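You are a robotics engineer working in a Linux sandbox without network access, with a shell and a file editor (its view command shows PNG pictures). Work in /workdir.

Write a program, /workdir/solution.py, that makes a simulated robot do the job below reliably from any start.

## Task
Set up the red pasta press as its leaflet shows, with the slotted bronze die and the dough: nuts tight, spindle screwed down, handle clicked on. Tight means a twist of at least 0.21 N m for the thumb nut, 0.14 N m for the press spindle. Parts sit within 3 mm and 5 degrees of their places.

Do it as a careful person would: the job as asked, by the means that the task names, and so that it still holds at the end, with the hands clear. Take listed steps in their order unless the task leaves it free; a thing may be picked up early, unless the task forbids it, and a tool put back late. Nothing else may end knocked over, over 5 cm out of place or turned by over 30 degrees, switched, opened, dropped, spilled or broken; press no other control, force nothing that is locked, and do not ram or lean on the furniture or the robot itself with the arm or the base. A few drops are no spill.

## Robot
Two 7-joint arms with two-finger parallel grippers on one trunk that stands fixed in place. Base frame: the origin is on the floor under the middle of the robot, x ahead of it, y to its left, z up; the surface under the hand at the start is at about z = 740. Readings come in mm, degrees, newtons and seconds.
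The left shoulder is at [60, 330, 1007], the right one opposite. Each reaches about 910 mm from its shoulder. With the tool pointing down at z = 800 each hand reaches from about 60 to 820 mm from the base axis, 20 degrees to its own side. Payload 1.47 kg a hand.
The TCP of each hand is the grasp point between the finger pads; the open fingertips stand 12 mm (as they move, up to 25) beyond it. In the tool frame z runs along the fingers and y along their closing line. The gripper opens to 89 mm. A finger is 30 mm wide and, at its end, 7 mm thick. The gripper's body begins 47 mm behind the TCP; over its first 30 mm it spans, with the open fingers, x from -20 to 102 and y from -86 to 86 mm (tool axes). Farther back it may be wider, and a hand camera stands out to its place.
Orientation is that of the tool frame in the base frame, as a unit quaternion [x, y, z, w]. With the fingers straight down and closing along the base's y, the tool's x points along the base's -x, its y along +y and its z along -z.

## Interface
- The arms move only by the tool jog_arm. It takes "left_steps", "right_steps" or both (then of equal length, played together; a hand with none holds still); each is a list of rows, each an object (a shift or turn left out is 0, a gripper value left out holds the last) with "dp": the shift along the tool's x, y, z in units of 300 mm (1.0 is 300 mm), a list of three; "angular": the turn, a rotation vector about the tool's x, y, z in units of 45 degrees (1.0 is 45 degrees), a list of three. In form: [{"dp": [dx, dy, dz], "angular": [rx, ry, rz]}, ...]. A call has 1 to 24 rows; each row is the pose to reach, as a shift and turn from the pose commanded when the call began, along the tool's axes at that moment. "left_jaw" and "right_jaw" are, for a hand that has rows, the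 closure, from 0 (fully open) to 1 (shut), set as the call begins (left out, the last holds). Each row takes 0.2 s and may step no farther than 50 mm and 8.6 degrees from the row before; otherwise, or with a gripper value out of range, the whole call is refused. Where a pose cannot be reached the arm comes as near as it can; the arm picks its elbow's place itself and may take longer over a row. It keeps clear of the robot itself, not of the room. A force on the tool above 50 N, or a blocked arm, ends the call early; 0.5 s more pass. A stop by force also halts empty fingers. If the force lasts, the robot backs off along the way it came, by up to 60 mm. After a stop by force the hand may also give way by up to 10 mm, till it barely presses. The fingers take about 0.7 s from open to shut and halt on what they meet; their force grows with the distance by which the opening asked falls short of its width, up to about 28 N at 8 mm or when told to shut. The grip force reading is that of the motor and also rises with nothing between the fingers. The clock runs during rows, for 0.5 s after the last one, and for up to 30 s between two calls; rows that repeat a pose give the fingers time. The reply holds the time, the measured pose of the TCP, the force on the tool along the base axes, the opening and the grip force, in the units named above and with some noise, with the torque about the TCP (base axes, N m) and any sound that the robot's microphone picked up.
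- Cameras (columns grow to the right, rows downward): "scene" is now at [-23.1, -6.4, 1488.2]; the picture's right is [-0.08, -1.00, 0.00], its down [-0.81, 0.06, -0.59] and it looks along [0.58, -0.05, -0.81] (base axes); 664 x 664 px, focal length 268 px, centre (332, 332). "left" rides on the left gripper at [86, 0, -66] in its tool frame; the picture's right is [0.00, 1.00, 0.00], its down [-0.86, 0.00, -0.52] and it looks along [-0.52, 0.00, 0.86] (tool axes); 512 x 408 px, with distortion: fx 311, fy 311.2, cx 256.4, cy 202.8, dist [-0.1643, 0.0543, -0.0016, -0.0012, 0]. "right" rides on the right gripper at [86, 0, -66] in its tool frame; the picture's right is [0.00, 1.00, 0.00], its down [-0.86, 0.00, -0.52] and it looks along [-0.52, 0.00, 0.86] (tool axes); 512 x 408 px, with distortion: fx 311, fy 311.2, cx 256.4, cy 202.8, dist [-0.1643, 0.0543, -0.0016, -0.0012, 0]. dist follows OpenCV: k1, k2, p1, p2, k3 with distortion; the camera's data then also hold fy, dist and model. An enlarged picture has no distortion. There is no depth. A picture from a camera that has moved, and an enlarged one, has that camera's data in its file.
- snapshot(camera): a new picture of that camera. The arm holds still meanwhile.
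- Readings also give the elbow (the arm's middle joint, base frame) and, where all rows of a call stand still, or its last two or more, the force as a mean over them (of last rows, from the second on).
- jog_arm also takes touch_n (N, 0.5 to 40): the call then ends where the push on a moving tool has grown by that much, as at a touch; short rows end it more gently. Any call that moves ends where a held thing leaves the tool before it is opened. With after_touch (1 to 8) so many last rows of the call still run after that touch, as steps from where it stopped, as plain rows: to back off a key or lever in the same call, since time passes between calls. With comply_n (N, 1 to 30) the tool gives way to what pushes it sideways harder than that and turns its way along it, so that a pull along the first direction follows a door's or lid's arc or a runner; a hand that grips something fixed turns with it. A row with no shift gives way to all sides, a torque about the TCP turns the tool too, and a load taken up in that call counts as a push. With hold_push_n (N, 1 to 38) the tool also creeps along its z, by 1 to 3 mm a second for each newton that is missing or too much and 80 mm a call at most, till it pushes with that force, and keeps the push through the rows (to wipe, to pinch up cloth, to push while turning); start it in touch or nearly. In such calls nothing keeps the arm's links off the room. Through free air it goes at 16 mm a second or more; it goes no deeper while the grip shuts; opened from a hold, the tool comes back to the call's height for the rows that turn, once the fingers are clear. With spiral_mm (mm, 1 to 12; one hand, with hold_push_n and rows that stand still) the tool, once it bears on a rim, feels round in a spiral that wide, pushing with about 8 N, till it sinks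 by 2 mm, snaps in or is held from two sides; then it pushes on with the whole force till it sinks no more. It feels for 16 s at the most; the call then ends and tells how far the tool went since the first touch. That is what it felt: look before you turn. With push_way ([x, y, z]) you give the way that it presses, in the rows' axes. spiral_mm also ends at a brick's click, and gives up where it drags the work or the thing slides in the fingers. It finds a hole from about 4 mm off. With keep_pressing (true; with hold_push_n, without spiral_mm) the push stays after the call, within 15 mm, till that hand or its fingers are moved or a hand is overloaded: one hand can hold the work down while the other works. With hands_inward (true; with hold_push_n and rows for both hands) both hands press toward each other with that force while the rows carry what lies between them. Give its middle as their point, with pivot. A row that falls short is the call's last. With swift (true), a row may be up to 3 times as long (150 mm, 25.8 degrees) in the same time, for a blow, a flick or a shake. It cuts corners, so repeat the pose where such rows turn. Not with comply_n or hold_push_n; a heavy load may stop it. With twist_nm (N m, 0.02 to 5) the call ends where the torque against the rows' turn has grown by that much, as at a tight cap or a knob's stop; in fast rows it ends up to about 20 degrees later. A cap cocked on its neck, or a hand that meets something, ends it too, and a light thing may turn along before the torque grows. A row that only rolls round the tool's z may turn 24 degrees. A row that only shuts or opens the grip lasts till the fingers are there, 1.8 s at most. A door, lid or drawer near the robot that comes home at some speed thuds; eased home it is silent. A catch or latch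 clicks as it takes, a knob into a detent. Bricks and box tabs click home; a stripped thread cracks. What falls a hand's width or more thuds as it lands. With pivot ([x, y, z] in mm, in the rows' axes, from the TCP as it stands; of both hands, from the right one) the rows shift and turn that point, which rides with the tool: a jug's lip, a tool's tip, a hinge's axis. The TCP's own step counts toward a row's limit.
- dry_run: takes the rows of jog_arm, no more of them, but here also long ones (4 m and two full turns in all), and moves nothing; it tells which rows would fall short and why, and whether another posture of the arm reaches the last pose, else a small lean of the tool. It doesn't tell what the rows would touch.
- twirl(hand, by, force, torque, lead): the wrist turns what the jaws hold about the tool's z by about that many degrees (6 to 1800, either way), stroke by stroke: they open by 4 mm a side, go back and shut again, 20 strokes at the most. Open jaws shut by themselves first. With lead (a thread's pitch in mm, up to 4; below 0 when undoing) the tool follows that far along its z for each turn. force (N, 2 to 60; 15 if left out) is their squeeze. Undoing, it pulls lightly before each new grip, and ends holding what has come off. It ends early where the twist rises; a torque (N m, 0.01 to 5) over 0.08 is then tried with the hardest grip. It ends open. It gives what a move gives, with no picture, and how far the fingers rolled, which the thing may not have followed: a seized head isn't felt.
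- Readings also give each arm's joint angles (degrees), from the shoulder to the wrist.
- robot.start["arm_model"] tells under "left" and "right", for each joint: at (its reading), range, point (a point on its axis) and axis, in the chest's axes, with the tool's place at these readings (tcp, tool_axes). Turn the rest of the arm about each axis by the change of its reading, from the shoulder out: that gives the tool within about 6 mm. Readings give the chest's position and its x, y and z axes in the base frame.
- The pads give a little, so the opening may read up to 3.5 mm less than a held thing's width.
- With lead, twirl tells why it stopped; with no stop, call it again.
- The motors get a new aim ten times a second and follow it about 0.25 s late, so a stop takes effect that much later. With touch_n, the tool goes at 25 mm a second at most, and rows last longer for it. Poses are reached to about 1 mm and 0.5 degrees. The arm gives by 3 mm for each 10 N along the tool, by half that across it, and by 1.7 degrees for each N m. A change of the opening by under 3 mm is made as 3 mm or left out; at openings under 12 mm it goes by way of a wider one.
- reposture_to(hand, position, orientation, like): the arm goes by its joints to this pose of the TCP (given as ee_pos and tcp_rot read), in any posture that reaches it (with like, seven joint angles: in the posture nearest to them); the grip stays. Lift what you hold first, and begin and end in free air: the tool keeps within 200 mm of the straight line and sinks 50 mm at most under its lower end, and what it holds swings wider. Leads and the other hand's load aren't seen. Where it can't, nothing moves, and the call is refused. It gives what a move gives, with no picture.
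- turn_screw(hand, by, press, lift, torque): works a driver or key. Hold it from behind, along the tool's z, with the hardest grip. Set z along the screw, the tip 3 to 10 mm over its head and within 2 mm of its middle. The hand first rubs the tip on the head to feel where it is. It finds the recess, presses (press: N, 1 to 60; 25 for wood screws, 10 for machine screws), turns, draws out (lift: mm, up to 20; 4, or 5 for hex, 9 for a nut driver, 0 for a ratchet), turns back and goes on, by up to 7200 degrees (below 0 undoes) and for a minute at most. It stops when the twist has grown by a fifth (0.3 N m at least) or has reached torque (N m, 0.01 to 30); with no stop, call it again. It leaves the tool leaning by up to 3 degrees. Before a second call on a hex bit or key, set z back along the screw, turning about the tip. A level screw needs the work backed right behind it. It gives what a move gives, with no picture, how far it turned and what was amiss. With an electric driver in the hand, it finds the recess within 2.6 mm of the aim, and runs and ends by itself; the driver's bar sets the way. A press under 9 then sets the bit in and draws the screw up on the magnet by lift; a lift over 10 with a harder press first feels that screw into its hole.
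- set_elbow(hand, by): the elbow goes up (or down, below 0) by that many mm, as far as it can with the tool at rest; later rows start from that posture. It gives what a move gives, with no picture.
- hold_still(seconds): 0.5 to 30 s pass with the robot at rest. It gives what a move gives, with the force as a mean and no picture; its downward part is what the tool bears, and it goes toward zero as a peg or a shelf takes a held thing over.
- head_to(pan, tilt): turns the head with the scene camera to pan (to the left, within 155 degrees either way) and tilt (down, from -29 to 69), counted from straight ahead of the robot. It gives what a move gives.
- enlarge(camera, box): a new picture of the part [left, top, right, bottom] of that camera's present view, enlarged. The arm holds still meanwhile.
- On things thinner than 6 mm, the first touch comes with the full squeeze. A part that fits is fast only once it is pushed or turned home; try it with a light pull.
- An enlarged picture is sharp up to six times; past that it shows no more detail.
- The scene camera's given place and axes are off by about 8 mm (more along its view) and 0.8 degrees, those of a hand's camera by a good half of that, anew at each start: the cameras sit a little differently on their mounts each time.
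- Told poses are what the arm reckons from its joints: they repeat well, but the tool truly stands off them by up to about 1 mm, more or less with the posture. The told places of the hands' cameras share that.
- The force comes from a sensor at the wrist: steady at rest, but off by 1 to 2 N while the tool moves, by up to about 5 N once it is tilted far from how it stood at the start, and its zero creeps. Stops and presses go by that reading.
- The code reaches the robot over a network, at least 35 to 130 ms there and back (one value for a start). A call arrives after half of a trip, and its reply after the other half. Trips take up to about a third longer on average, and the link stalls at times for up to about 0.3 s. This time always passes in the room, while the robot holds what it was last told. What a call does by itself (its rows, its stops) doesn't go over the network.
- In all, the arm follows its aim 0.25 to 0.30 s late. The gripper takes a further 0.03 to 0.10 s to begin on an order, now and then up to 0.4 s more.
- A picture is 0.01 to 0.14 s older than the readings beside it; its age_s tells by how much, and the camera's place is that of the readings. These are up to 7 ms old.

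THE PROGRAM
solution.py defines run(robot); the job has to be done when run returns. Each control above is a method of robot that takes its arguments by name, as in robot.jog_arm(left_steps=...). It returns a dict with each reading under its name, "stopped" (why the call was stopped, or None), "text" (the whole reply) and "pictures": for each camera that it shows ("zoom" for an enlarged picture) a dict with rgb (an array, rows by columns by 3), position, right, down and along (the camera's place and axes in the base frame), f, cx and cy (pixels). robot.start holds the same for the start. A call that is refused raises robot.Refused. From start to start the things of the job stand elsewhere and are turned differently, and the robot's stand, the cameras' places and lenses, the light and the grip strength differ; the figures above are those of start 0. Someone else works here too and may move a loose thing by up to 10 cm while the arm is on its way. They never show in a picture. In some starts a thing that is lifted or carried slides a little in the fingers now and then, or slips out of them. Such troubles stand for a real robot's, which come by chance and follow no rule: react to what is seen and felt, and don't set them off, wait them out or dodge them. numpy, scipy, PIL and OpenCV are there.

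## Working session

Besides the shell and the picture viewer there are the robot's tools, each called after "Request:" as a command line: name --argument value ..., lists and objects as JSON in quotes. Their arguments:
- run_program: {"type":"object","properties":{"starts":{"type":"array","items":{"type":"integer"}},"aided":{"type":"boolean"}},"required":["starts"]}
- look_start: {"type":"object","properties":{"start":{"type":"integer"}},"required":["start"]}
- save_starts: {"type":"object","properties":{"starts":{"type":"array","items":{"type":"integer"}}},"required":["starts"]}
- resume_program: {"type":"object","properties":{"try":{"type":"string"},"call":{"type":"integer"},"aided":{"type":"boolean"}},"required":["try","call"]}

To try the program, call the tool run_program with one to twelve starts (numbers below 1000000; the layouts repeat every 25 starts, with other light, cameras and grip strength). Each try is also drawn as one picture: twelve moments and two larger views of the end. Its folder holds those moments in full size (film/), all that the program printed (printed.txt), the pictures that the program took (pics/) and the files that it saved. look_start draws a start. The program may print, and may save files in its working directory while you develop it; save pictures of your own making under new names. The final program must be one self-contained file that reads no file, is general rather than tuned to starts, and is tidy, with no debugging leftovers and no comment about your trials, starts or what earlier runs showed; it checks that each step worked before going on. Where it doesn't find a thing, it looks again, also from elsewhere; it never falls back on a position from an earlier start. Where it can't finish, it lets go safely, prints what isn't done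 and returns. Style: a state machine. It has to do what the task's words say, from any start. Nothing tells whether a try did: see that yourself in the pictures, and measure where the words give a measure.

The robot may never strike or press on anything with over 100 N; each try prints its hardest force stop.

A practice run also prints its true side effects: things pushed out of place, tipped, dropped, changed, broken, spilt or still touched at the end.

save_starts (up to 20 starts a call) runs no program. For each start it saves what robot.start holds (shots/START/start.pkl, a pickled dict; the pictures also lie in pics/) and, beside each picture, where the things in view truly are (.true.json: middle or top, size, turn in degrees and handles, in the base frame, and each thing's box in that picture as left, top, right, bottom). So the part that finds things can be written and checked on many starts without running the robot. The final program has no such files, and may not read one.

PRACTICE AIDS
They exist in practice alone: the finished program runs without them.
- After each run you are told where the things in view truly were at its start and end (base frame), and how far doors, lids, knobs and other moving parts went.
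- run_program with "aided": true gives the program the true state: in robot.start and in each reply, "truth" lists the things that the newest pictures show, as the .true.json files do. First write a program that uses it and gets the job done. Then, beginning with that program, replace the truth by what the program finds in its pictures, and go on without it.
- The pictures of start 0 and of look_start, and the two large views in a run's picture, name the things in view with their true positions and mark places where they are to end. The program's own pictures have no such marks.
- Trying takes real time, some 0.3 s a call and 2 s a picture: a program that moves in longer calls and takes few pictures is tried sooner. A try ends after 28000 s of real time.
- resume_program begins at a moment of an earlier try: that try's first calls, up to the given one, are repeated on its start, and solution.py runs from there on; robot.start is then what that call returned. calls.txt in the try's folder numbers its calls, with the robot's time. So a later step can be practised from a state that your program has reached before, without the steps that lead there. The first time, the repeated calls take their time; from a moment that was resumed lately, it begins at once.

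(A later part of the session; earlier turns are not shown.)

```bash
            other = fit(views, shape, start, IN_HAND, others, tool, reach=12.0)
            if (other_score := match(views[1:], shape, other, others)) > 1.2 * score:
                part, score = other, other_score
        log('   in hand', score, (moved(part, shape.middle) - moved(believed, shape.middle)) @ tool[:3, :3], turn_of(part @ inv(believed)) @ tool[:3, :3], 'w', self.arm.width, self.arm.force)  # dev
        if score < SEEN or not self.holds(self.grip):
            raise Trouble('it is not in the fingers as it should be')
        self.grip = self.grip._replace(tool=inv(part) @ tool)
        distance, angle = gap(part, believed)
        return distance < 4 and angle < 5

    # The states.

    def survey(self):
        """Photographs the table from many sides and finds all that is loose on it."""
        views, shift = [], 25 * np.array([np.sin(self.surveys * 2.4), np.sin(self.surveys * 1.3), 0])
        for arm in self.arms:
            self.use(arm)
            for place, yaw, pitch in SURVEY:
                T = spun(yaw * arm.sign) @ pose(turn=(0, -pitch, 0)) @ DOWN
                self.travel(arm, pose(np.multiply(place, (1, arm.sign, 1)) + shift - moved(T, CAMERA)) @ T, OPEN)
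                views.append(arm.look())
        self.surveys += 1
        cameras, first = [arm.camera for arm in self.arms], 'press' not in self.table.things
        if first:
            self.table.learn(cameras, views)
        self.table.take_stock(views, ['press'] + [step.name for step in STEPS[:self.done]])
        if first:
            self.table.refine(cameras, views)
            log('  cameras', *[c.error for c in cameras], self.table.things['press'][:3, 3], heading(self.table.things['press'][:, 0]))  # dev
        return self.choose

    def choose(self):
        """Plans how to bring the present part to the press, by way of a free spot if need be."""
        name, table = self.step.name, self.table
        if name not in table.things:
            raise Trouble('it is not to be seen')
        choices, press = self.choices(name), self.press_station()
        source = Station(table, name, self.shape.alike(table.things[name]))
        self.transfer = plan_transfer(self.arms, choices, source, press)
        self.then, limit = self.seat, self.transfer.cost - 3 if self.transfer else 60.0
        for stop in stopovers(table, name) if limit > 2 else ():
            onward = plan_transfer(self.arms, choices, stop, press, limit)
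            first = onward and plan_transfer(self.arms, choices, source, stop, limit - onward.cost)
            if first:
                self.transfer, self.then, limit = first, self.put_down, first.cost + onward.cost
        if not self.transfer:
            raise Trouble('no hand can get at it')
        t = self.transfer  # dev
        log('   plan', t.arm.side, self.then.__name__, 'cost', float(t.grip.cost), t.pick.cost, t.place.cost, 'w', t.grip.width, t.pick.opening, t.place.opening, t.arm.coords(t.pick.part @ t.grip.tool).round(), t.arm.coords(t.place.part @ t.grip.tool).round())  # dev
        return self.fetch

    def fetch(self):
        """Goes over the part, makes sure that it is still there, grips and lifts it."""
        name, shape, (_, arm, grip, pick, _) = self.step.name, self.shape, self.transfer
        self.fetches += 1
        if self.fetches > MOST_FETCHES:
            return self.give_up
        self.use(arm)
        self.travel(arm, pick.part @ grip.tool @ raised(-BACK), pick.opening)
        views, others = self.close_views((shape, pick.part)), self.table.solids(name)
        part = fit(views, shape, pick.part, RESTING, others, reach=6.0)
        score = match(views[1:], shape, part, others)
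        log('   look', score, part[:3, 3] - pick.part[:3, 3], turn_of(part @ inv(pick.part)))  # dev
        if score < SEEN:
            raise Trouble('it is not where it was')
        self.table.things[name] = part
        self.grip = self.grasp(pick._replace(part=part), grip)
        arm.straight(raised(20) @ arm.tcp, 6.0)
        return self.then

    def put_down(self):
        """Lays the part on the free spot, to take it again with another grip or hand."""
        arm, place = self.arm, self.transfer.place
        self.travel(arm, raised(20) @ place.part @ self.grip.tool)
        self.measure_grip(self.close_views((self.shape, self.held_pose())))
        tool = place.part @ self.grip.tool
        arm.straight(raised(8) @ tool, 6.0)
        arm.straight(raised(-4) @ tool, 2.0, touch_n=3)
        self.table.things[self.step.name] = place.part
        self.let_go(place.opening)
        return self.choose

    def seat(self):
        """Lines the part up over its place and lowers it until it is in."""
        step, arm, place = self.step, self.arm, self.transfer.place
        above = raised(step.entry + 12 - step.set)
        self.travel(arm, above @ place.part @ self.grip.tool)
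        for aim in AIMS:
            views = self.close_views((self.shape, self.held_pose()), (self.shape, place.part))
            if not self.measure_grip(views):
                return self.rethink
            others = self.table.solids(step.name, step.guide) + self.shape.at(self.held_pose())
            guide = fit(views, SHAPES[step.guide], self.table.things[step.guide], (1, 1, 0, 0, 0, 0), others)
            across = arm.tcp[:3, 1]
            shift = (self.goal(step.set, guide) - place.part)[:3, 3] + aim[0] * np.cross(across, UP) + aim[1] * across
            tool = pose(shift) @ place.part @ self.grip.tool
            arm.settle_on(raised(step.entry + 3 - step.set) @ tool)
            touched = arm.straight(raised(0 if self.shape is DOUGH else -4) @ tool, 2.0, touch_n=3)
            short = self.held_pose()[2, 3] - TABLE - step.set
            log('   seat', aim, guide[:2, 3] - self.table.things[step.guide][:2, 3], touched, 'short', short, arm.force)  # dev
            if short < min(2.5, (step.entry - step.set) / 2):
                self.table.things[step.name] = pose(shift) @ place.part
                if self.shape is SPINDLE:
                    return self.screw
                self.let_go(place.opening)
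                return self.screw if step.lead else self.click if self.shape is HANDLE else self.check
            arm.straight(above @ tool, 6.0)
        raise Trouble('it does not go in')

    def rethink(self):
        """The part has shifted in the fingers: seat it as it is held now, or lay it down."""
        place = self.press_station().best(self.arm, self.grip)
        if place.part is None:
            raise Trouble('it has shifted in the fingers')
        self.troubles += 0.25
        self.transfer = self.transfer._replace(place=place)
        return self.seat if self.troubles < MOST_TROUBLES else self.give_up

    def screw(self):
        """Turns the part down its thread, stroke by stroke, until it is tight."""
        step, table = self.step, self.table
        centre, turned = table.things[step.name][:2, 3], 0.0

        def part_pose():
            return pose((*centre, TABLE + max(step.home, step.set - step.lead * turned / 360)))

        if self.grip:
            turned += self.stroke(self.held_pose(), self.grip, 120)[0]
            self.let_go(self.transfer.place.opening)
        station = Station(table, step.name, self.shape.alike(raised(step.home - step.set) @ part_pose()),
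                          step.set - step.home, turn=300)
        hold, arm, grip = min(((station.best(arm, grip), arm, grip) for grip in self.choices(step.name)
                               for arm in self.arms if grip.width == 28 and station.least_cost(grip) < 2.5),
                              key=lambda way: way[0].cost + way[2].cost)
        if hold.part is None:
            raise Trouble('no hand can turn it')
        start, angle = spun(heading(hold.part[:, 0])), stroke_room(arm, hold.part, grip)
        log('   screw', arm.side, hold.cost, float(grip.cost), angle, arm.coords(hold.part @ grip.tool).round())  # dev
        self.use(arm)
        self.travel(arm, part_pose() @ start @ grip.tool @ raised(-BACK), hold.opening)
        self.grasp(hold._replace(part=part_pose() @ start), grip)
        while turned < 360 * ((step.set - step.home) / step.lead + 3):
            by, tight = self.stroke(part_pose() @ start, grip, angle)
            turned += by
            table.things[step.name] = part_pose()
            if tight:
                self.let_go(hold.opening)
                return self.check
            arm.set_jaws(hold.opening)
            arm.play([part_pose() @ start @ spun(-a) @ grip.tool for a in np.linspace(by, 0, int(by / 7) + 2)])
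            arm.settle_on(part_pose() @ start @ grip.tool)
            arm.set_jaws(0)
            if not self.holds(grip):
                raise Trouble('it is gone from its thread')
        raise Trouble('it does not get tight')

    def stroke(self, part, grip, most):
        """One clockwise stroke. Gives the angle turned, and whether the part got tight."""
        arm, step, before = self.arm, self.step, self.arm.coords(self.arm.tcp)[5]
        angles = np.arange(7, min(most, stroke_room(arm, part, grip)) + 1, 7)
        sink = np.minimum(step.lead * angles / 360, part[2, 3] - TABLE - step.home)
        f0, t0 = arm.force, arm.torque  # dev
        tight = arm.play([raised(-s) @ part @ spun(-a) @ grip.tool for a, s in zip(angles, sink)], twist_nm=step.twist)
        log('   stroke', before - arm.coords(arm.tcp)[5], tight, part[2, 3] - TABLE, f0, t0, '->', arm.force, arm.torque, arm.heard)  # dev
        return before - arm.coords(arm.tcp)[5], tight

    def click(self):
        """Presses the handle down with the shut fingers until it snaps on."""
        top, table = self.table.things['handle'], self.table
        station = Station(table, 'handle', [top @ spun(yaw) for yaw in range(0, 360, 15)], rise=12.0)
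        hold, arm, grip = min(((station.best(arm, grip), arm, grip) for grip in pushes(30) for arm in self.arms),
                              key=lambda way: way[0].cost)
        if hold.part is None:
            raise Trouble('no hand can press on it')
        self.use(arm)
        tool, arm.heard = hold.part @ grip.tool, ''
        self.travel(arm, raised(25) @ tool)
        arm.set_jaws(0)
        arm.settle_on(raised(10) @ tool)
        free, depth = arm.force, 0
        arm.straight(raised(-5) @ tool, 1.5, touch_n=3)
        while not arm.heard and depth < 20 and (arm.force - free)[2] < 44:
            arm.straight(raised(-1.2) @ arm.aim)
            depth += 1.2
            log('   push', arm.tcp[2, 3] - tool[2, 3], arm.force - free, arm.heard)  # dev
        arm.straight(raised(depth + 10) @ arm.aim, 5.0)
        if not arm.heard:
            raise Trouble('it does not click on')
        return self.check

    def check(self):
        """Looks whether the part sits where it belongs."""
        step, arm, shape = self.step, self.arm, self.shape
        home, others = self.goal(step.home), self.table.solids(step.name)
        self.travel(arm, arm.tcp @ raised(-20), OPEN)
        views = self.close_views((shape, home))
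        part = fit(views, shape, home, (2, 2, 0, 0, 0, 2), others)
        score = match(views[1:], shape, part, others)
        log('   check', score, part[:3, 3] - home[:3, 3], turn_of(part @ inv(home))[2])  # dev
        if score < SEEN or norm((part - home)[:3, 3]) > 2.8:
            raise Trouble('it does not sit right')
        self.table.things[step.name] = part
        self.done += 1
        self.troubles = self.fetches = 0
        return self.choose if self.done < len(STEPS) else self.finish

    def recover(self):
        raise SystemExit  # dev

    def give_up(self):
        print('Not done:', ', '.join(step.name for step in STEPS[self.done:]))

    def finish(self):
        for arm in self.arms:
            self.park(arm)
        print('The press is set up.')


def run(robot):
    Job(robot).run()
E
cd ..; cat > build.py <<'E'
import glob,sys
s=''.join(open(f).read() for f in sorted(glob.glob('/workdir/dev/src/*.py')))
if 'final' in sys.argv: s=''.join(l for l in s.splitlines(True) if not l.rstrip().endswith('# dev'))
for a in sys.argv[1:]:
    if a.endswith('.py'): s+='\n\n'+open(a).read()
open('/workdir/solution.py','w').write(s); print(len(s.splitlines()),'lines')
E
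cat > t12.py <<'E'
from dv import *
class Fake:
    start=pickle.load(open('/workdir/shots/1/start.pkl','rb'))
def stock(s):
    S=data.survey(s); J=Job(Fake); C=[a.camera for a in J.arms]; vs=[mk(p,c) for k,c in zip(S,C) for p in S[k]]
    J.table.learn(C,vs); J.table.take_stock(vs,['press']); J.table.refine(C,vs)
    J.table.atlas.views=[]; J.table.atlas.levels={}
    pickle.dump((J.table.things,[(x.place,x.half) for x in J.table.fixed],J.table.clutter),open(f'/workdir/dev/stock{s}.pkl','wb'))
if __name__=='__main__':
  import io,contextlib
  for s in map(int,sys.argv[1:]):
    t0=time.time(); f=io.StringIO()
    with contextlib.redirect_stdout(f): stock(s)
    th=pickle.load(open(f'/workdir/dev/stock{s}.pkl','rb'))[0]; tr=data.truth(s); line=''
    for l in f.getvalue().splitlines():
        n=[k for k in SHAPES if l.startswith('  found '+k+' ')][0]; sc=l.split(n)[1].split()[0]
        c=[t['centre'] for t in tr if n.split()[-1] in t['name'] and ('four' in t['name'])==(n=='spare die')]
        e=min(norm(moved(th[n],SHAPES[n].middle)-x) for x in c) if n in th and c and n not in('press','block') else 0
        line+=f" {n[:4]} {sc[1:]}"+(' MISSING' if n not in th else f' ERR{e:.0f}' if e>3 else '')
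    print(s,line,'%.0fs'%(time.time()-t0),flush=True)
E
export OMP_NUM_THREADS=1; (python3 t12.py 0 1 2 3 4 5 > /tmp/a.txt 2>&1 &  python3 t12.py 6 7 8 9 10 11 12 > /tmp/b.txt 2>&1; wait); cat /tmp/a.txt /tmp/b.txt
```

```text
0  pres .20000000298023224 bloc .25999999046325684 spar .28999999165534973 die .25 brid .25 pist .2800000011920929 doug .25 hand .20000000298023224 firs .25999999046325684 seco .25 barr .17000000178813934 spin .1599999964237213 44s
1  pres .17000000178813934 bloc .25 spar .33000001311302185 die .20999999344348907 brid .23999999463558197 pist .25 doug .2800000011920929 hand .18000000715255737 firs .25999999046325684 seco .25999999046325684 barr .17000000178813934 spin .07 MISSING 49s
2  pres .23000000417232513 bloc .28999999165534973 spar .3100000023841858 die .28999999165534973 brid .2800000011920929 pist .2800000011920929 doug .23999999463558197 hand .2199999988079071 firs .2800000011920929 seco .27000001072883606 barr .20999999344348907 spin .14000000059604645 46s
3  pres .23000000417232513 bloc .28999999165534973 spar .36000001430511475 die .25999999046325684 brid .25999999046325684 pist .28999999165534973 doug .3199999928474426 hand .20000000298023224 firs .28999999165534973 seco .2800000011920929 barr .20999999344348907 spin .1899999976158142 40s
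4  pres .18000000715255737 bloc .27000001072883606 spar .30000001192092896 die .20999999344348907 brid .23000000417232513 pist .25 doug .27000001072883606 hand .2199999988079071 firs .25 seco .25 barr .18000000715255737 spin .1899999976158142 43s
5  pres .25 bloc .27000001072883606 spar .36000001430511475 die .25999999046325684 brid .30000001192092896 pist .28999999165534973 doug .30000001192092896 hand .23000000417232513 firs .30000001192092896 seco .28999999165534973 barr .20999999344348907 spin .18000000715255737 41s
6  pres .18000000715255737 bloc .27000001072883606 spar .27000001072883606 die .1899999976158142 brid .23999999463558197 pist .23000000417232513 doug .25999999046325684 hand .20000000298023224 firs .23999999463558197 seco .23999999463558197 barr .15000000596046448 spin .1899999976158142 43s
7  pres .20000000298023224 bloc .23999999463558197 spar .3499999940395355 die .25 brid .25999999046325684 pist .2800000011920929 doug .30000001192092896 hand .20000000298023224 firs .25999999046325684 seco .25 barr .1899999976158142 spin .14000000059604645 50s
8  pres .1599999964237213 bloc .23000000417232513 spar .27000001072883606 die .2199999988079071 brid .20000000298023224 ERR4 pist .23000000417232513 doug .28999999165534973 hand .18000000715255737 firs .20999999344348907 seco .20000000298023224 barr .12999999523162842 spin .15000000596046448 56s
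9  pres .20999999344348907 bloc .28999999165534973 spar .3400000035762787 die .23000000417232513 brid .2800000011920929 pist .27000001072883606 doug .30000001192092896 hand .20000000298023224 firs .28999999165534973 seco .2800000011920929 barr .23000000417232513 spin .1599999964237213 41s
10  pres .18000000715255737 bloc .25 spar .30000001192092896 die .20999999344348907 brid .23000000417232513 pist .23999999463558197 doug .30000001192092896 hand .18000000715255737 firs .23999999463558197 seco .23000000417232513 barr .14000000059604645 spin .2199999988079071 64s
11  pres .2199999988079071 bloc .3100000023841858 spar .3499999940395355 die .25 brid .2800000011920929 pist .3100000023841858 doug .10000000149011612 ERR82 hand .2199999988079071 firs .27000001072883606 seco .07 MISSING barr .2199999988079071 spin .1599999964237213 66s
12  pres .18000000715255737 bloc .23999999463558197 spar .33000001311302185 die .20000000298023224 brid .23000000417232513 pist .2199999988079071 ERR3 doug .2800000011920929 hand .17000000178813934 firs .23999999463558197 seco .23999999463558197 barr .1599999964237213 spin .11999999731779099 55s
```

```bash
cd /workdir/dev; wc -l src/*; cat src/00_head.py src/10_shapes.py
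```

```text
  211 src/00_head.py
  116 src/10_shapes.py
  244 src/20_vision.py
  116 src/30_search.py
  146 src/40_arm.py
  110 src/45_table.py
  133 src/50_plan.py
  360 src/60_job.py
 1436 total
"""Sets up the pasta press: die, barrel, dough, piston, bridge, two nuts, spindle, handle.

The hand cameras survey the table, and shape models of the parts are fitted to the
pictures. Grips and paths are planned against these models. A state machine takes one
part after the other through find, fetch, seat, fasten and check.
Lengths are in mm, angles in degrees, poses are 4 x 4 matrices in the base frame.
"""
import collections
import functools
import itertools

import cv2
import numpy as np
from scipy.ndimage import binary_opening, distance_transform_edt, maximum_filter
from scipy.optimize import least_squares
from scipy.spatial.transform import Rotation

TABLE = 740.0
UP = np.array([0.0, 0.0, 1.0])


def log(*a):  # dev
    print(*[np.round(x, 2).tolist() if isinstance(x, (np.ndarray, float, np.floating)) else x for x in a], flush=True)  # dev
  # dev
  # dev
class Trouble(Exception):
    """A step did not work as planned."""


# ---------------------------------------------------------------- geometry

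def pose(shift=(0, 0, 0), turn=(0, 0, 0)):
    """The pose with this position and this rotation vector."""
    T = np.eye(4)
    T[:3, :3] = cv2.Rodrigues(np.radians(np.asarray(turn, float)))[0]
    T[:3, 3] = shift
    return T


def spun(yaw):
    return pose(turn=(0, 0, yaw))


def raised(height):
    return pose((0, 0, height))


def about(point, turn):
    """The rotation about a point."""
    return pose(point, turn) @ pose(-np.asarray(point, float))


def inv(T):
    return np.linalg.inv(T)


def moved(T, points):
    return np.asarray(points, float) @ T[:3, :3].T + T[:3, 3]


def turn_of(T):
    return Rotation.from_matrix(T[:3, :3]).as_rotvec(degrees=True)


def norm(v):
    return np.linalg.norm(v, axis=-1)


def unit(v):
    return v / np.maximum(norm(v), 1e-9)[..., None]


def swing(a, b):
    """The smallest rotation vector that takes direction a to direction b."""
    axis = np.cross(a, b)
    return unit(axis) * np.degrees(np.arctan2(norm(axis), np.dot(a, b)))


def heading(v):
    return np.degrees(np.arctan2(v[1], v[0]))


def spread(low, high, step):
    """The middles of equal pieces, none longer than step, between low and high."""
    n = max(1, int(np.ceil((high - low) / step)))
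    return low + (np.arange(n) + 0.5) * (high - low) / n


def circle(radius, step):
    """Points and tangents of a circle round the z axis."""
    a = spread(0, 2 * np.pi, min(step / radius, 0.5))
    c, s, zero = np.cos(a), np.sin(a), 0 * a
    return radius * np.c_[c, s, zero], np.c_[-s, c, zero]


class Solid:
    """A box, or a cylinder round its own z with an optional bore."""

    def __init__(self, place, half, colour=None, is_round=False, bore=0.0):
        self.place, self.half, self.colour = place, np.array(half, float), colour
        self.is_round, self.bore = is_round, bore

    def at(self, T):
        return Solid(T @ self.place, self.half, self.colour, self.is_round, self.bore)

    def edges(self, step):
        """Points and tangents along its rims or corners."""
        lines = []
        if self.is_round:
            for radius, end in itertools.product({self.half[0], self.bore} - {0.0}, (-1, 1)):
                points, tangents = circle(radius, step)
                lines.append((points + UP * end * self.half[2], tangents))
        else:
            for k, a, b in itertools.product(range(3), (-1, 1), (-1, 1)):
                along = spread(-self.half[k], self.half[k], step)
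                axis = np.eye(3)[k]
                corner = np.roll([0, a, b], k) * self.half
                lines.append((corner + np.outer(along, axis), np.tile(axis, (len(along), 1))))
        points, tangents = map(np.vstack, zip(*lines))
        return moved(self.place, points), tangents @ self.place[:3, :3].T

    def flanks(self, eye, step):
        """Points and tangents along the two outlines of a cylinder's wall, seen from eye."""
        eye = moved(inv(self.place), eye)
        radius, distance = self.half[0], norm(eye[:2])
        if not self.is_round or distance < 1.5 * radius:
            return np.zeros((0, 3)), np.zeros((0, 3))
        angles = np.arctan2(eye[1], eye[0]) + np.arccos(radius / distance) * np.array([-1, 1])
        points = [(radius * np.cos(a), radius * np.sin(a), z)
                  for a in angles for z in spread(-self.half[2], self.half[2], step)]
        return moved(self.place, points), np.tile(self.place[:3, 2], (len(points), 1))

    def skin(self, step):
        """Points spread over its faces."""
        h = self.half
        if self.is_round:
            ring = circle(h[0], step)[0]
            faces = [ring + UP * z for z in spread(-h[2], h[2], step)]
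            faces += [circle(r, step)[0] + UP * z
                      for r in spread(self.bore, h[0], step) for z in (-h[2], h[2])]
        else:
            faces = [list(itertools.product(*[(-h[i], h[i]) if i == k else spread(-h[i], h[i], step)
                                              for i in range(3)])) for k in range(3)]
        return moved(self.place, np.vstack(faces))


def box(x, y, z, colour=None):
    """The box over these three spans."""
    spans = np.array([x, y, z], float)
    return Solid(pose(spans.mean(1)), np.ptp(spans, axis=1) / 2, colour)


def rod(radius, z, colour=None, bore=0.0, at=(0, 0)):
    """The upright cylinder over the span z."""
    return Solid(pose((*at, np.mean(z))), (radius, radius, np.ptp(z) / 2), colour, True, bore)


class Solids:
    """Several solids, for distance and sight tests."""

    def __init__(self, solids):
        self.axes = np.array([s.place[:3, :3] for s in solids])
        self.centre = np.array([s.place[:3, 3] for s in solids])[:, None]
        self.half = np.array([s.half for s in solids])[:, None]
        self.is_round = np.array([s.is_round for s in solids])[:, None]
        self.bore = np.array([s.bore for s in solids])[:, None]
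        self.extent = self.half @ np.abs(self.axes).transpose(0, 2, 1)

    def near(self, points, margin):
        """Which of the solids come within margin of the box round the points."""
        return np.all((self.centre + self.extent > points.min(0) - margin)
                      & (self.centre - self.extent < points.max(0) + margin), axis=(1, 2))

    def distances(self, points, enough=15.0):
        """Each point's distance to the nearest solid, counted up to enough; below 0 inside."""
        near = np.flatnonzero(self.near(points, enough))
        k, i = np.nonzero(np.all(np.abs(points - self.centre[near]) < self.extent[near] + enough, axis=-1))
        k = near[k]
        local = np.einsum('ni,nij->nj', points[i] - self.centre[k, 0], self.axes[k])
        over, is_round = np.abs(local) - self.half[k, 0], self.is_round[k, 0]
        over[is_round, 0] = norm(local[is_round, :2]) - self.half[k[is_round], 0, 0]
        over[is_round, 1] = -1e3
        least = np.full(len(points), float(enough))
        np.minimum.at(least, i, norm(np.maximum(over, 0)) + np.minimum(over.max(-1), 0))
        return least

    def clearance(self, points, enough=15.0):
        return self.distances(points, enough).min()

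    def hide(self, points, eye, depth=1.0):
        """Which points have more than depth of solid between them and the eye."""
        k = self.near(np.vstack([points, eye]), 0)
        start = (points - self.centre[k]) @ self.axes[k]
        way = unit(eye - points) @ self.axes[k] + 1e-9
        ends = np.stack([(-self.half[k] - start) / way, (self.half[k] - start) / way])
        enter, leave = ends.min(0), ends.max(0)

        def chord(radius):
            a = np.sum(way[..., :2] ** 2, -1)
            b = np.sum(way[..., :2] * start[..., :2], -1)
            root = np.sqrt(np.maximum(b * b - a * (np.sum(start[..., :2] ** 2, -1) - radius ** 2), 0))
            return (-b - root) / a, (-b + root) / a

        wall, bore = chord(self.half[k][..., 0] - 0.15), chord(self.bore[k] + 0.15)
        first = np.where(self.is_round[k], np.maximum(wall[0], enter[..., 2]), enter.max(-1))
        last = np.where(self.is_round[k], np.minimum(wall[1], leave[..., 2]), leave.min(-1))
        first, last = np.maximum(first, 0), np.minimum(last, norm(eye - points))
        hollow = np.maximum(np.minimum(last, bore[1]) - np.maximum(first, bore[0]), 0)
        return np.any(last - first - hollow > depth, axis=0)


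# ---------------------------------------------------------------- the things and the hand

class Shape:
    """A rigid thing that stands on z = 0, as it does in the press.

    rims: the circles (x, y, z, radius) that pictures show; those of its cylinders unless given.
    folds: its symmetry round z, 0 for a turned part.
    tilts: the turns about y in which it can rest, the usual one first.
    """

    def __init__(self, solids, rims=None, holes=(), folds=0, tilts=(0,), step=3.0):
        self.solids, self.folds, self.tilts, self.step = solids, folds, tilts, step
        lines = [s.edges(step) for s in solids] if rims is None else []
        for x, y, z, radius in [(0, 0, z, radius) for radius, z in rims or ()] + list(holes):
            points, tangents = circle(radius, min(step, radius / 3))
            lines.append((points + (x, y, z), tangents))
        self.points, self.tangents = map(np.vstack, zip(*lines))
        skins = [s.skin(2 * step) for s in solids]
        self.skin = np.vstack(skins)
        self.colours = np.concatenate([[s.colour] * len(p) for s, p in zip(solids, skins)])
        self.hull = np.vstack([s.edges(7.0)[0] for s in solids] + [s.skin(11.0) for s in solids])
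        self.middle = UP * self.hull[:, 2].max() / 2
        self.radius = norm(self.hull - self.middle).max()

    def at(self, T):
        return [s.at(T) for s in self.solids]

    def resting(self, tilt):
        """Its pose at this tilt on the plane z = 0, with its middle over the origin."""
        T = pose(turn=(0, tilt, 0)) @ pose(-self.middle)
        return raised(-moved(T, self.hull)[:, 2].min()) @ T

    def alike(self, T):
        """The poses that can't be told from T."""
        if self.folds:
            return [T @ spun(yaw) for yaw in np.arange(0, 360, 360 / self.folds)]
        level = T @ spun(heading(T[2, :2])) if abs(T[2, 2]) < 0.95 else T
        return [level @ spun(yaw) for yaw in range(0, 360, 10)]


POST = 55.0
PRESS = Shape(
    [box((-79, 79), (-48.5, 48.5), (0, 11.5), 'red'), box((-68, 68), (-36, 36), (62, 74), 'red'),
     rod(33, (74, 79), 'red', 27)]
    + [rod(r, z, c, at=(x, 0)) for x in (-POST, POST)
       for r, z, c in ((11, (11.5, 62), 'red'), (6.5, (74, 175.3), None), (4, (175.3, 200.3), 'steel'))]
    + [rod(5, (11.5, 15.5), 'steel', at=(x, y)) for x in (-68, 68) for y in (-38, 38)],
    holes=[(0, 0, 74, 17)], folds=2, step=4.0)
BLOCK = Shape([box((-50, 50), (-95, 95), (0, 26), 'pine')], holes=[(0, 0, 26, 7)], folds=2, step=5.0)
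SPARE_DIE = Shape([rod(25, (0, 18), 'white')])
DIE = Shape([rod(25, (0, 18), 'bronze')], [(25, 1), (25, 16.7), (23.7, 18)], tilts=(0, 90))
BARREL = Shape([rod(29, (0, 15), 'steel', 25), rod(25, (15, 75), 'steel', 21)],
               [(29, 0), (29, 15), (25, 75), (21, 73)], tilts=(0, 93.8, 180))
DOUGH = Shape([rod(19.5, (0, 50), 'yellow')], [(18.5, 1), (18.5, 49)], tilts=(0, 90))
PISTON = Shape([rod(20.5, (0, 10), 'black'), rod(10, (10, 28), 'steel')],
               [(20.5, 0.5), (20.5, 10), (9.3, 27.7)], tilts=(0, 120, 180), step=2.0)
BRIDGE = Shape([box((-70, 70), (-14, 14), (0, 14), 'red')],
               holes=[(-POST, 0, 14, 4.7), (POST, 0, 14, 4.7), (0, 0, 14, 6.5)], folds=2)
NUT = Shape([rod(14, (0, 15), 'bronze', 4.15)], [(13.8, 3), (13.8, 15), (4.15, 15)], tilts=(0, 90), step=2.0)
SPINDLE = Shape([rod(6, (0, 48), 'steel'), rod(14, (48, 62), 'steel'), rod(6, (62, 76), 'steel')],
                [(5.5, 0.5), (14, 48), (14, 62), (5, 76)], tilts=(80.5,), step=2.0)
HANDLE = Shape([rod(13, (0, 30), 'steel'), rod(9, (-52, 52), 'brown').at(pose((0, 0, 20), (0, 90, 0)))],
               folds=2, step=2.5)


def fingertip(width):
    """How far the fingertips stand beyond the TCP at this opening."""
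    return np.sqrt(55.0 ** 2 - (width / 2 - 9) ** 2) - 30.0


def finger_solids(width):
    """Both fingers with their links, in the tool frame."""
    tip = pose((0, width / 2, fingertip(width)))
    link = tip @ pose((0, 8, -45), (44, 0, 0))
    finger = [box((-15, 15), (0, 7), (-42, 0)).at(tip), box((-10, 10), (7, 14), (-42, -10)).at(tip),
              box((-14, 14), (-9, 9), (-28, 3)).at(link), box((-7, 7), (-12, 12), (-50, -28)).at(link)]
    return finger + [s.at(spun(180)) for s in finger]


PALM = [box((-25, 25), (-50, 50), (-80, -47)), box((-32, 32), (-56, 56), (-115, -80)),
        box((-38, 38), (-48, 48), (-150, -115)), box((-58, -32), (-17, 17), (-120, -79)),
        box((-66, 13), (-14, 14), (-14, 14)).at(pose((91, 0, -84), (0, -32, 0)))]


@functools.lru_cache(maxsize=None)
def hand_points(width):
    """Points over the hand's skin at this opening, in the tool frame."""
    fine = [s.edges(7.0)[0] for s in finger_solids(width)] + [s.skin(11.0) for s in finger_solids(width)]
    coarse = [s.edges(11.0)[0] for s in PALM] + [s.skin(16.0) for s in PALM]
    return np.vstack(fine + coarse)


Grip = collections.namedtuple('Grip', 'tool width cost')
PITCHES = (0, 8, 15, 25, 35, 45, 55, 70, 85, 100, 125, 140, 180)


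def grips(shape, spots):
    """The ways to hold a shape, as tool poses in its frame, the plainest first.

    spots: (pose with y along the closing line, width, depths of the fingertips past it, cost).
    """
    found, body = [], Solids(shape.solids)
    for spot, width, depths, cost in spots:
        for pitch, depth in itertools.product({p * s for p in PITCHES for s in (1, -1)} - {-180}, depths):
            tool = spot @ pose(turn=(0, 180 + pitch, 0)) @ raised(depth - fingertip(width))
            if body.clearance(moved(tool, hand_points(width + 1))) > 0:
                found.append(Grip(tool, width, cost + (depths[0] - depth) / 4))
    return sorted(found, key=lambda grip: grip.cost + grip.tool[2, 2])


def pushes(height):
    """Tool poses in which the shut fingertips bear on the axis at this height."""
    return [Grip(pose((0, 0, height), (0, 180 + pitch, 0)) @ pose((-14 * np.sign(pitch), 0, -fingertip(0))), 0, 0)
            for pitch in (0, -8, 8, -15, 15, -25, 25, -35, 35)]
```

```bash
cd /workdir/dev; cat src/20_vision.py src/30_search.py
```

```text
# ---------------------------------------------------------------- pictures

def sample(image, uv):
    """The image's values at these pixels."""
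    flat = uv.reshape(len(uv), -1, 2).astype(np.float32)
    values = cv2.remap(image, flat, None, cv2.INTER_LINEAR, borderMode=cv2.BORDER_REPLICATE)
    return values.reshape(*uv.shape[:-1], -1)


class Camera:
    """What is learned about a hand camera: the error of its mount and its colour cast."""

    def __init__(self):
        self.error = np.zeros(6)
        self.cast = np.zeros(3, np.float32)


class View:
    """A picture of a hand camera, with the fingers that stand in front of it."""

    def __init__(self, picture, camera, fingers):
        self.rgb, self.camera, self.fingers = picture['rgb'], camera, fingers
        axes = np.array([picture['right'], picture['down'], picture['along']]).T
        self.told = pose(picture['position'], Rotation.from_matrix(axes).as_rotvec(degrees=True))
        self.focal = np.array([picture['f'], picture.get('fy', picture['f'])])
        self.centre = np.array([picture['cx'], picture['cy']]) - 0.5
        self.lens = np.array(picture.get('dist', np.zeros(5)), float)
        self.size = np.array(self.rgb.shape[1::-1])
        self.blurred = {}

    @property
    def place(self):
        return self.told @ pose(self.camera.error[:3], self.camera.error[3:])

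    @property
    def eye(self):
        return self.place[:3, 3]

    def tones(self, blur=0.7):
        """The logarithm of the colours, so that steps don't depend on the light."""
        blur = round(blur * 2 + 0.01) / 2
        if blur not in self.blurred:
            self.blurred[blur] = np.log(cv2.GaussianBlur(self.rgb.astype(np.float32), (0, 0), blur) + 10)
        return self.blurred[blur]

    def project(self, points):
        local = moved(inv(self.place), points)
        x, y = np.moveaxis(np.clip(local[..., :2] / np.maximum(local[..., 2:], 1), -3, 3), -1, 0)
        k1, k2, p1, p2, k3 = self.lens
        r = x * x + y * y
        gain = 1 + r * (k1 + r * (k2 + r * k3))
        bent = np.stack([x * gain + 2 * p1 * x * y + p2 * (r + 2 * x * x),
                         y * gain + 2 * p2 * x * y + p1 * (r + 2 * y * y)], -1)
        return bent * self.focal + self.centre

    def rays(self, uv):
        """The directions of these pixels in the camera's frame."""
        matrix = np.vstack([np.c_[np.diag(self.focal), self.centre], UP])
        flat = cv2.undistortPointsIter(np.reshape(uv, (-1, 1, 2)), matrix, self.lens, None, None, (3, 20, 1e-8))
        return np.c_[flat[:, 0], np.ones(len(flat))]

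    def shows(self, points, solids=()):
        """Which points lie in the picture, hidden neither by the fingers nor by these solids."""
        uv = self.project(points)
        seen = np.all((uv > 3) & (uv < self.size - 4), axis=1)
        if seen.any():
            seen[seen] = ~Solids(self.fingers + list(solids)).hide(points[seen], self.eye)
        return seen


class Trace:
    """The edges of a shape that one view shows, and the steps of colour across each of them."""

    def __init__(self, view, shape, T, reach, others):
        eye = view.eye
        flanks = [s.flanks(moved(inv(T), eye), shape.step) for s in shape.solids]
        points = moved(T, np.vstack([shape.points] + [f[0] for f in flanks]))
        tangents = np.vstack([shape.tangents] + [f[1] for f in flanks]) @ T[:3, :3].T
        seen = view.shows(points, shape.at(T) + others)
        seen &= norm(np.cross(tangents, unit(points - eye))) > 0.25
        self.view, self.points = view, points[seen]
        if len(self.points) < 5:
            self.points = self.points[:0]
            return
        self.uv = view.project(self.points)
        motion = np.stack([view.project(self.points + axis * 0.1) - self.uv for axis in np.eye(3)], -1) * 10
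        along = unit(np.einsum('nij,nj->ni', motion, tangents[seen]))
        across = along[:, ::-1] * (-1, 1)
        self.scale = view.focal[0] / norm(self.points.mean(0) - eye)
        self.slope = np.einsum('ni,nij->nj', across, motion)
        blur = np.clip(reach * self.scale / 10, 0.7, 2.5)
        self.pitch = blur * 0.7
        half = int(max(reach * self.scale, 2.0) / self.pitch) + 2
        self.offsets = np.arange(-half, half + 1) * self.pitch
        line = self.uv[:, None] + self.offsets[:, None] * across[:, None]
        side = along[:, None] * max(1.0, 0.4 * shape.step * self.scale)
        tones = sum(sample(view.tones(blur), line + k * side) for k in (-1, 0, 1)) / 3
        step = norm(np.gradient(tones, axis=1)) / 0.7
        self.steps = step / (step + 0.08)

    def nearest_edges(self):
        """For each point, the offset in pixels of the likeliest edge and a weight for it."""
        s = self.steps
        peaks = (s[:, 1:-1] >= s[:, :-2]) & (s[:, 1:-1] > s[:, 2:])
        merit = peaks * s[:, 1:-1] * np.exp(-(self.offsets[1:-1] / self.offsets[-1]) ** 2)
        rows, k = np.arange(len(s)), merit.argmax(1) + 1
        before, peak, after = s[rows, k - 1], s[rows, k], s[rows, k + 1]
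        fraction = 0.5 * (before - after) / np.minimum(before - 2 * peak + after, -1e-6)
        found = peaks[rows, k - 1]
        return found * (self.offsets[k] + fraction * self.pitch), found * peak ** 2

    def support(self, shifts):
        """The summed edge strength, above the usual, that each shift of the shape would meet."""
        k = np.rint(shifts @ self.slope.T / self.pitch).astype(int) + len(self.offsets) // 2
        contrast = self.steps - self.steps.mean(1, keepdims=True)
        return contrast[np.arange(len(contrast)), np.clip(k, 0, len(self.offsets) - 1)].sum(-1)


def traces(views, shape, T, reach, others):
    every = (Trace(view, shape, T, reach, others) for view in views)
    return [trace for trace in every if len(trace.points)]


def levers(trace, frame):
    """How the trace's edges move for a shift and a turn along the axes of frame."""
    axes, arms = frame[:3, :3], trace.points - frame[:3, 3]
    return np.c_[trace.slope @ axes, np.cross(arms, trace.slope) @ axes * np.pi / 180]


def robust_step(slopes, offsets, weights, widths, doubt, so_far):
    """The change of the unknowns that best explains the offsets, within their doubt."""
    doubt = np.maximum(doubt, 1e-4)
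    step = np.zeros(len(doubt))
    for _ in range(4):
        w = weights / (1 + ((offsets - slopes @ step) / widths) ** 2) / widths ** 2 * 0.3
        step = np.linalg.solve(slopes.T @ (slopes * w[:, None]) + np.diag(doubt ** -2.0),
                               slopes.T @ (w * offsets) - so_far / doubt ** 2)
    return step


def fit(views, shape, T, doubt, others=(), axes=np.eye(4), reach=4.0):
    """Moves a shape onto its edges in the views. doubt: three shifts and three turns, along axes."""
    others, doubt = list(others), np.array(doubt, float)
    frame = axes.copy()
    found = traces(views, shape, T, reach, others)
    grid = [np.linspace(-reach, reach, 21) if d >= 1.5 else [0.0] for d in doubt[:3]]
    shifts = np.array(list(itertools.product(*grid))) @ frame[:3, :3].T
    if found:
        T = pose(shifts[np.argmax(sum(trace.support(shifts) for trace in found))]) @ T
    total = np.zeros(6)
    for reach in (min(reach, 3.0), 2.0, 1.2, 1.0):
        found = traces(views, shape, T, reach, others)
        if not found:
            break
        frame[:3, 3] = moved(T, shape.middle)
        offsets, weights = np.hstack([trace.nearest_edges() for trace in found])
        widths = np.concatenate([np.full(len(t.points), t.offsets[-1] / 4) for t in found])
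        step = robust_step(np.vstack([levers(t, frame) for t in found]), offsets, weights, widths, doubt, total)
        total += step
        T = frame @ pose(step[:3], step[3:]) @ inv(frame) @ T
    return T


def edge_score(views, shape, T, others=()):
    """How much stronger the edges are on the shape's outlines than beside them."""
    found = traces(views, shape, T, 6.0, list(others))
    count = sum(len(trace.points) for trace in found)
    return sum(trace.support(np.zeros(3)) for trace in found) / (count + 20)


def matched_rays(views):
    """For pairs of views, the rays to the features that both show."""
    sift = cv2.SIFT_create(contrastThreshold=0.015, enable_precise_upscale=True)
    features = []
    for view in views:
        keys, marks = sift.detectAndCompute(cv2.cvtColor(view.rgb, cv2.COLOR_RGB2GRAY), None)
        rays = view.rays(np.array([key.pt for key in keys]))
        free = view.shows(moved(view.place, 300 * rays))
        features.append((view, rays[free], marks[free]))
    pairs = []
    for (one, rays_a, marks_a), (two, rays_b, marks_b) in itertools.combinations(features, 2):
        hits = [(best.queryIdx, best.trainIdx) for best, second in cv2.BFMatcher().knnMatch(marks_a, marks_b, k=2)
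                if best.distance < 0.75 * second.distance]
        if len(hits) >= 5:
            a, b = np.transpose(hits)
            pairs.append((one, two, rays_a[a], rays_b[b]))
    return pairs


def crossings(pairs):
    """By how many pixels the matched rays miss each other, and where they come nearest."""
    misses, points = [], []
    for one, two, a, b in pairs:
        a, b, base = a @ one.place[:3, :3].T, b @ two.place[:3, :3].T, two.eye - one.eye
        normal = np.cross(a, b)
        misses.append(one.focal[0] * (normal @ base) / np.hypot(norm(np.cross(base, a)), norm(np.cross(base, b))))
        depth = np.sum(np.cross(base, b) * normal, 1) / (norm(normal) ** 2 + 1e-9)
        points.append(one.eye + a * depth[:, None])
    return np.concatenate(misses), np.vstack(points)


MOUNT_DOUBT = np.array([4.0, 4.0, 6.0, 0.4, 0.4, 0.4])


def calibrate_by_features(cameras, views):
    """Finds the cameras' mount errors from the features in the views, and gives their places."""
    pairs = matched_rays(views)

    def misses(errors):
        for camera, error in zip(cameras, errors.reshape(-1, 6)):
            camera.error = error
        return np.r_[crossings(pairs)[0], 0.3 * errors / np.tile(MOUNT_DOUBT, len(cameras))]

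    errors = np.zeros(6 * len(cameras))
    for width in (4.0, 1.0, 0.5):
        errors = least_squares(misses, errors, loss='cauchy', f_scale=width).x
    misses(errors)
    gaps, points = crossings(pairs)
    return points[np.abs(gaps) < 0.5]


def calibrate_by_shapes(cameras, views, things):
    """Refines the mount errors together with the poses of things, a list of [shape, pose]."""
    first = 6 * len(cameras)
    doubt = np.r_[np.tile(MOUNT_DOUBT, len(cameras)), np.tile((5, 5, 0, 0, 0, 3), len(things))]
    for reach in (3.0, 2.0, 2.0):
        rows, edges = [], []
        for k, (shape, T) in enumerate(things):
            others = [s for j, (other, place) in enumerate(things) if j != k for s in other.at(place)]
            for trace in traces(views, shape, T, reach, others):
                row = np.zeros((len(trace.points), len(doubt)))
                c = 6 * cameras.index(trace.view.camera)
                row[:, c:c + 6] = -levers(trace, trace.view.place)
                row[:, first + 6 * k:][:, :6] = levers(trace, pose(T[:3, 3]))
                rows.append(row)
                edges.append((*trace.nearest_edges(), np.full(len(row), trace.offsets[-1] / 4)))
        so_far = np.r_[np.concatenate([camera.error for camera in cameras]), np.zeros(6 * len(things))]
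        step = robust_step(np.vstack(rows), *np.hstack(edges), doubt, so_far).reshape(-1, 6)
        for camera, change in zip(cameras, step):
            camera.error = camera.error + change
        for thing, change in zip(things, step[len(cameras):]):
            thing[1] = pose(change[:3]) @ about(thing[1][:3, 3], change[3:]) @ thing[1]


# ---------------------------------------------------------------- finding things

# Mean and spread of log red/green, log blue/green and log red, relative to the wooden top.
COLOURS = {
    'red': ((0.95, 0.27, -0.2), (0.35, 0.25, 0.7)),
    'bronze': ((0.12, -0.75, 0.15), (0.2, 0.28, 0.5)),
    'yellow': ((-0.17, -0.25, 0.35), (0.1, 0.17, 0.45)),
    'pine': ((-0.07, -0.14, 0.3), (0.09, 0.14, 0.35)),
    'steel': ((-0.32, 0.4, 0.2), (0.14, 0.15, 0.7)),
    'white': ((-0.3, 0.35, 0.55), (0.12, 0.15, 0.35)),
    'black': ((-0.2, 0.33, -1.3), (0.17, 0.2, 0.55)),
    'brown': ((0.08, 0.15, -0.8), (0.2, 0.2, 0.45)),
}


def likeness(tones, colour):
    """How well these tones fit a colour, from 0 to 1."""
    mean, doubt = np.float32(COLOURS[colour])
    features = tones @ np.float32([[1, 0, 1], [-1, -1, 0], [0, 1, 0]])
    return np.exp(-0.5 * np.sum(((features - mean) / doubt) ** 2, -1))


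def colour_score(views, shape, T, others=()):
    """How well the colours inside the shape's outline fit it, from 0 to 1."""
    known = np.isin(shape.colours, list(COLOURS))
    points, colours = moved(T, shape.skin[known]), shape.colours[known]
    total, count = 0.0, 5
    for view in views:
        seen = view.shows(points, shape.at(T) + list(others))
        for colour in set(colours[seen]):
            uv = view.project(points[seen & (colours == colour)])
            total += likeness(sample(view.tones(), uv) - view.camera.cast, colour).sum()
            count += len(uv)
    return total / count


def match(views, shape, T, others=()):
    """How well the views agree with the shape at this pose."""
    return edge_score(views, shape, T, others) * min(1.0, colour_score(views, shape, T, others) / 0.15)


class Atlas:
    """The views laid over each other on level planes. What is at a plane's height comes out sharp."""

    CELL, LEVEL, COARSE = 2.0, 3.0, 5

    def __init__(self, views, solids=(), low=(280, -440), high=(860, 440)):
        self.views, self.solids, self.low = views, list(solids), np.array(low, float)
        self.knots = np.int32(np.subtract(high, low) / self.CELL / self.COARSE)
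        self.size = self.knots * self.COARSE
        self.levels = {}

    def places(self):
        return self.low + self.CELL * np.moveaxis(np.indices(self.size), 0, -1)

    def level(self, z):
        """Maps of the edges' directions, of their strength and of each colour, at height z."""
        z = TABLE + self.LEVEL * round((z - TABLE) / self.LEVEL)
        if z not in self.levels:
            cells = (np.indices(self.knots).reshape(2, -1).T + 0.5) * self.COARSE - 0.5
            knots = np.c_[self.low + self.CELL * cells, np.full(len(cells), z)]
            total, count = 0.0, 0.5
            for view in self.views:
                coarse = np.c_[view.project(knots), view.shows(knots, self.solids)].reshape(*self.knots, 3)
                fine = cv2.resize(coarse.astype(np.float32), self.size[::-1].tolist())
                tones = sample(view.tones(1.0), fine[..., :2]) - view.camera.cast
                dx, dy = (cv2.Sobel(tones, -1, *order, scale=1 / 8) for order in ((0, 1), (1, 0)))
                xx, yy, xy = (cv2.transform(a * b, np.ones((1, 3))) for a, b in ((dx, dx), (dy, dy), (dx, dy)))
                edges = np.dstack([xx - yy, 2 * xy, xx + yy]) / (xx + yy + 0.01)[..., None]
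                weight = fine[..., 2:] ** 2
                total, count = total + weight * np.dstack([edges, tones]), count + weight
            mean = total / count
            maps = {colour: likeness(total[..., 3:] / (count - 0.499), colour) for colour in COLOURS}
            self.levels[z] = {'cos': mean[..., 0].copy(), 'sin': mean[..., 1].copy(), 'busy': mean[..., 2], **maps}
        return self.levels[z]

    def scores(self, shape, T):
        """For each cell, how well the shape fits if T is shifted there."""
        eye = T[:3, 3] + 1000 * UP
        flanks = [s.flanks(moved(inv(T), eye), shape.step) for s in shape.solids]
        points = moved(T, np.vstack([shape.points] + [f[0] for f in flanks]))
        tangents = np.vstack([shape.tangents] + [f[1] for f in flanks]) @ T[:3, :3].T
        body = Solids(shape.at(T))
        level = np.flatnonzero(~body.hide(points, eye) & (np.abs(tangents[:, 2]) < 0.5))
        level = level[::1 + len(level) // 80]
        angles = 2 * np.arctan2(tangents[level, 1], tangents[level, 0])
        terms = [(p, name, -w / len(level)) for name, weights in (('cos', np.cos(angles)), ('sin', np.sin(angles)))
                 for p, w in zip(points[level], weights) if abs(w) > 0.2]
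        skin = moved(T, shape.skin)
        top = np.flatnonzero(~body.hide(skin, eye) & np.isin(shape.colours, list(COLOURS)))
        top = top[::1 + len(top) // 25]
        terms += [(skin[k], shape.colours[k], 0.5 / len(top)) for k in top]
        pad = 60
        total = np.zeros(self.size + 2 * pad, np.float32)
        for point, name, weight in terms:
            i, j = pad - np.rint(point[:2] / self.CELL).astype(int)
            total[i:i + self.size[0], j:j + self.size[1]] += np.float32(weight) * self.level(point[2])[name]
        return total[pad:-pad, pad:-pad]

    def candidates(self, shape, tilt, floor, allowed, count=5):
        """The likeliest poses of the shape, resting at this tilt on a floor, in the allowed cells."""
        rest = shape.resting(tilt)
        span = 360 if tilt % 180 else 360 / shape.folds if shape.folds else 1
        step = np.degrees(4.0 / norm(moved(rest, shape.points)[:, :2]).max())
        poses = [raised(floor) @ spun(yaw) @ rest for yaw in spread(0, span, step)]
        best, which = np.full(self.size, -1.0), np.zeros(self.size, int)
        for k, T in enumerate(poses):
            score = self.scores(shape, T)
            which[score > best] = k
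            best = np.maximum(best, score)
        best[~allowed] = -1
        peaks = np.argwhere((best == maximum_filter(best, 9)) & allowed)
        peaks = sorted(peaks, key=lambda cell: -best[tuple(cell)])[:count]
        return [pose((*(self.low + self.CELL * cell), 0)) @ poses[which[tuple(cell)]] for cell in peaks]
```

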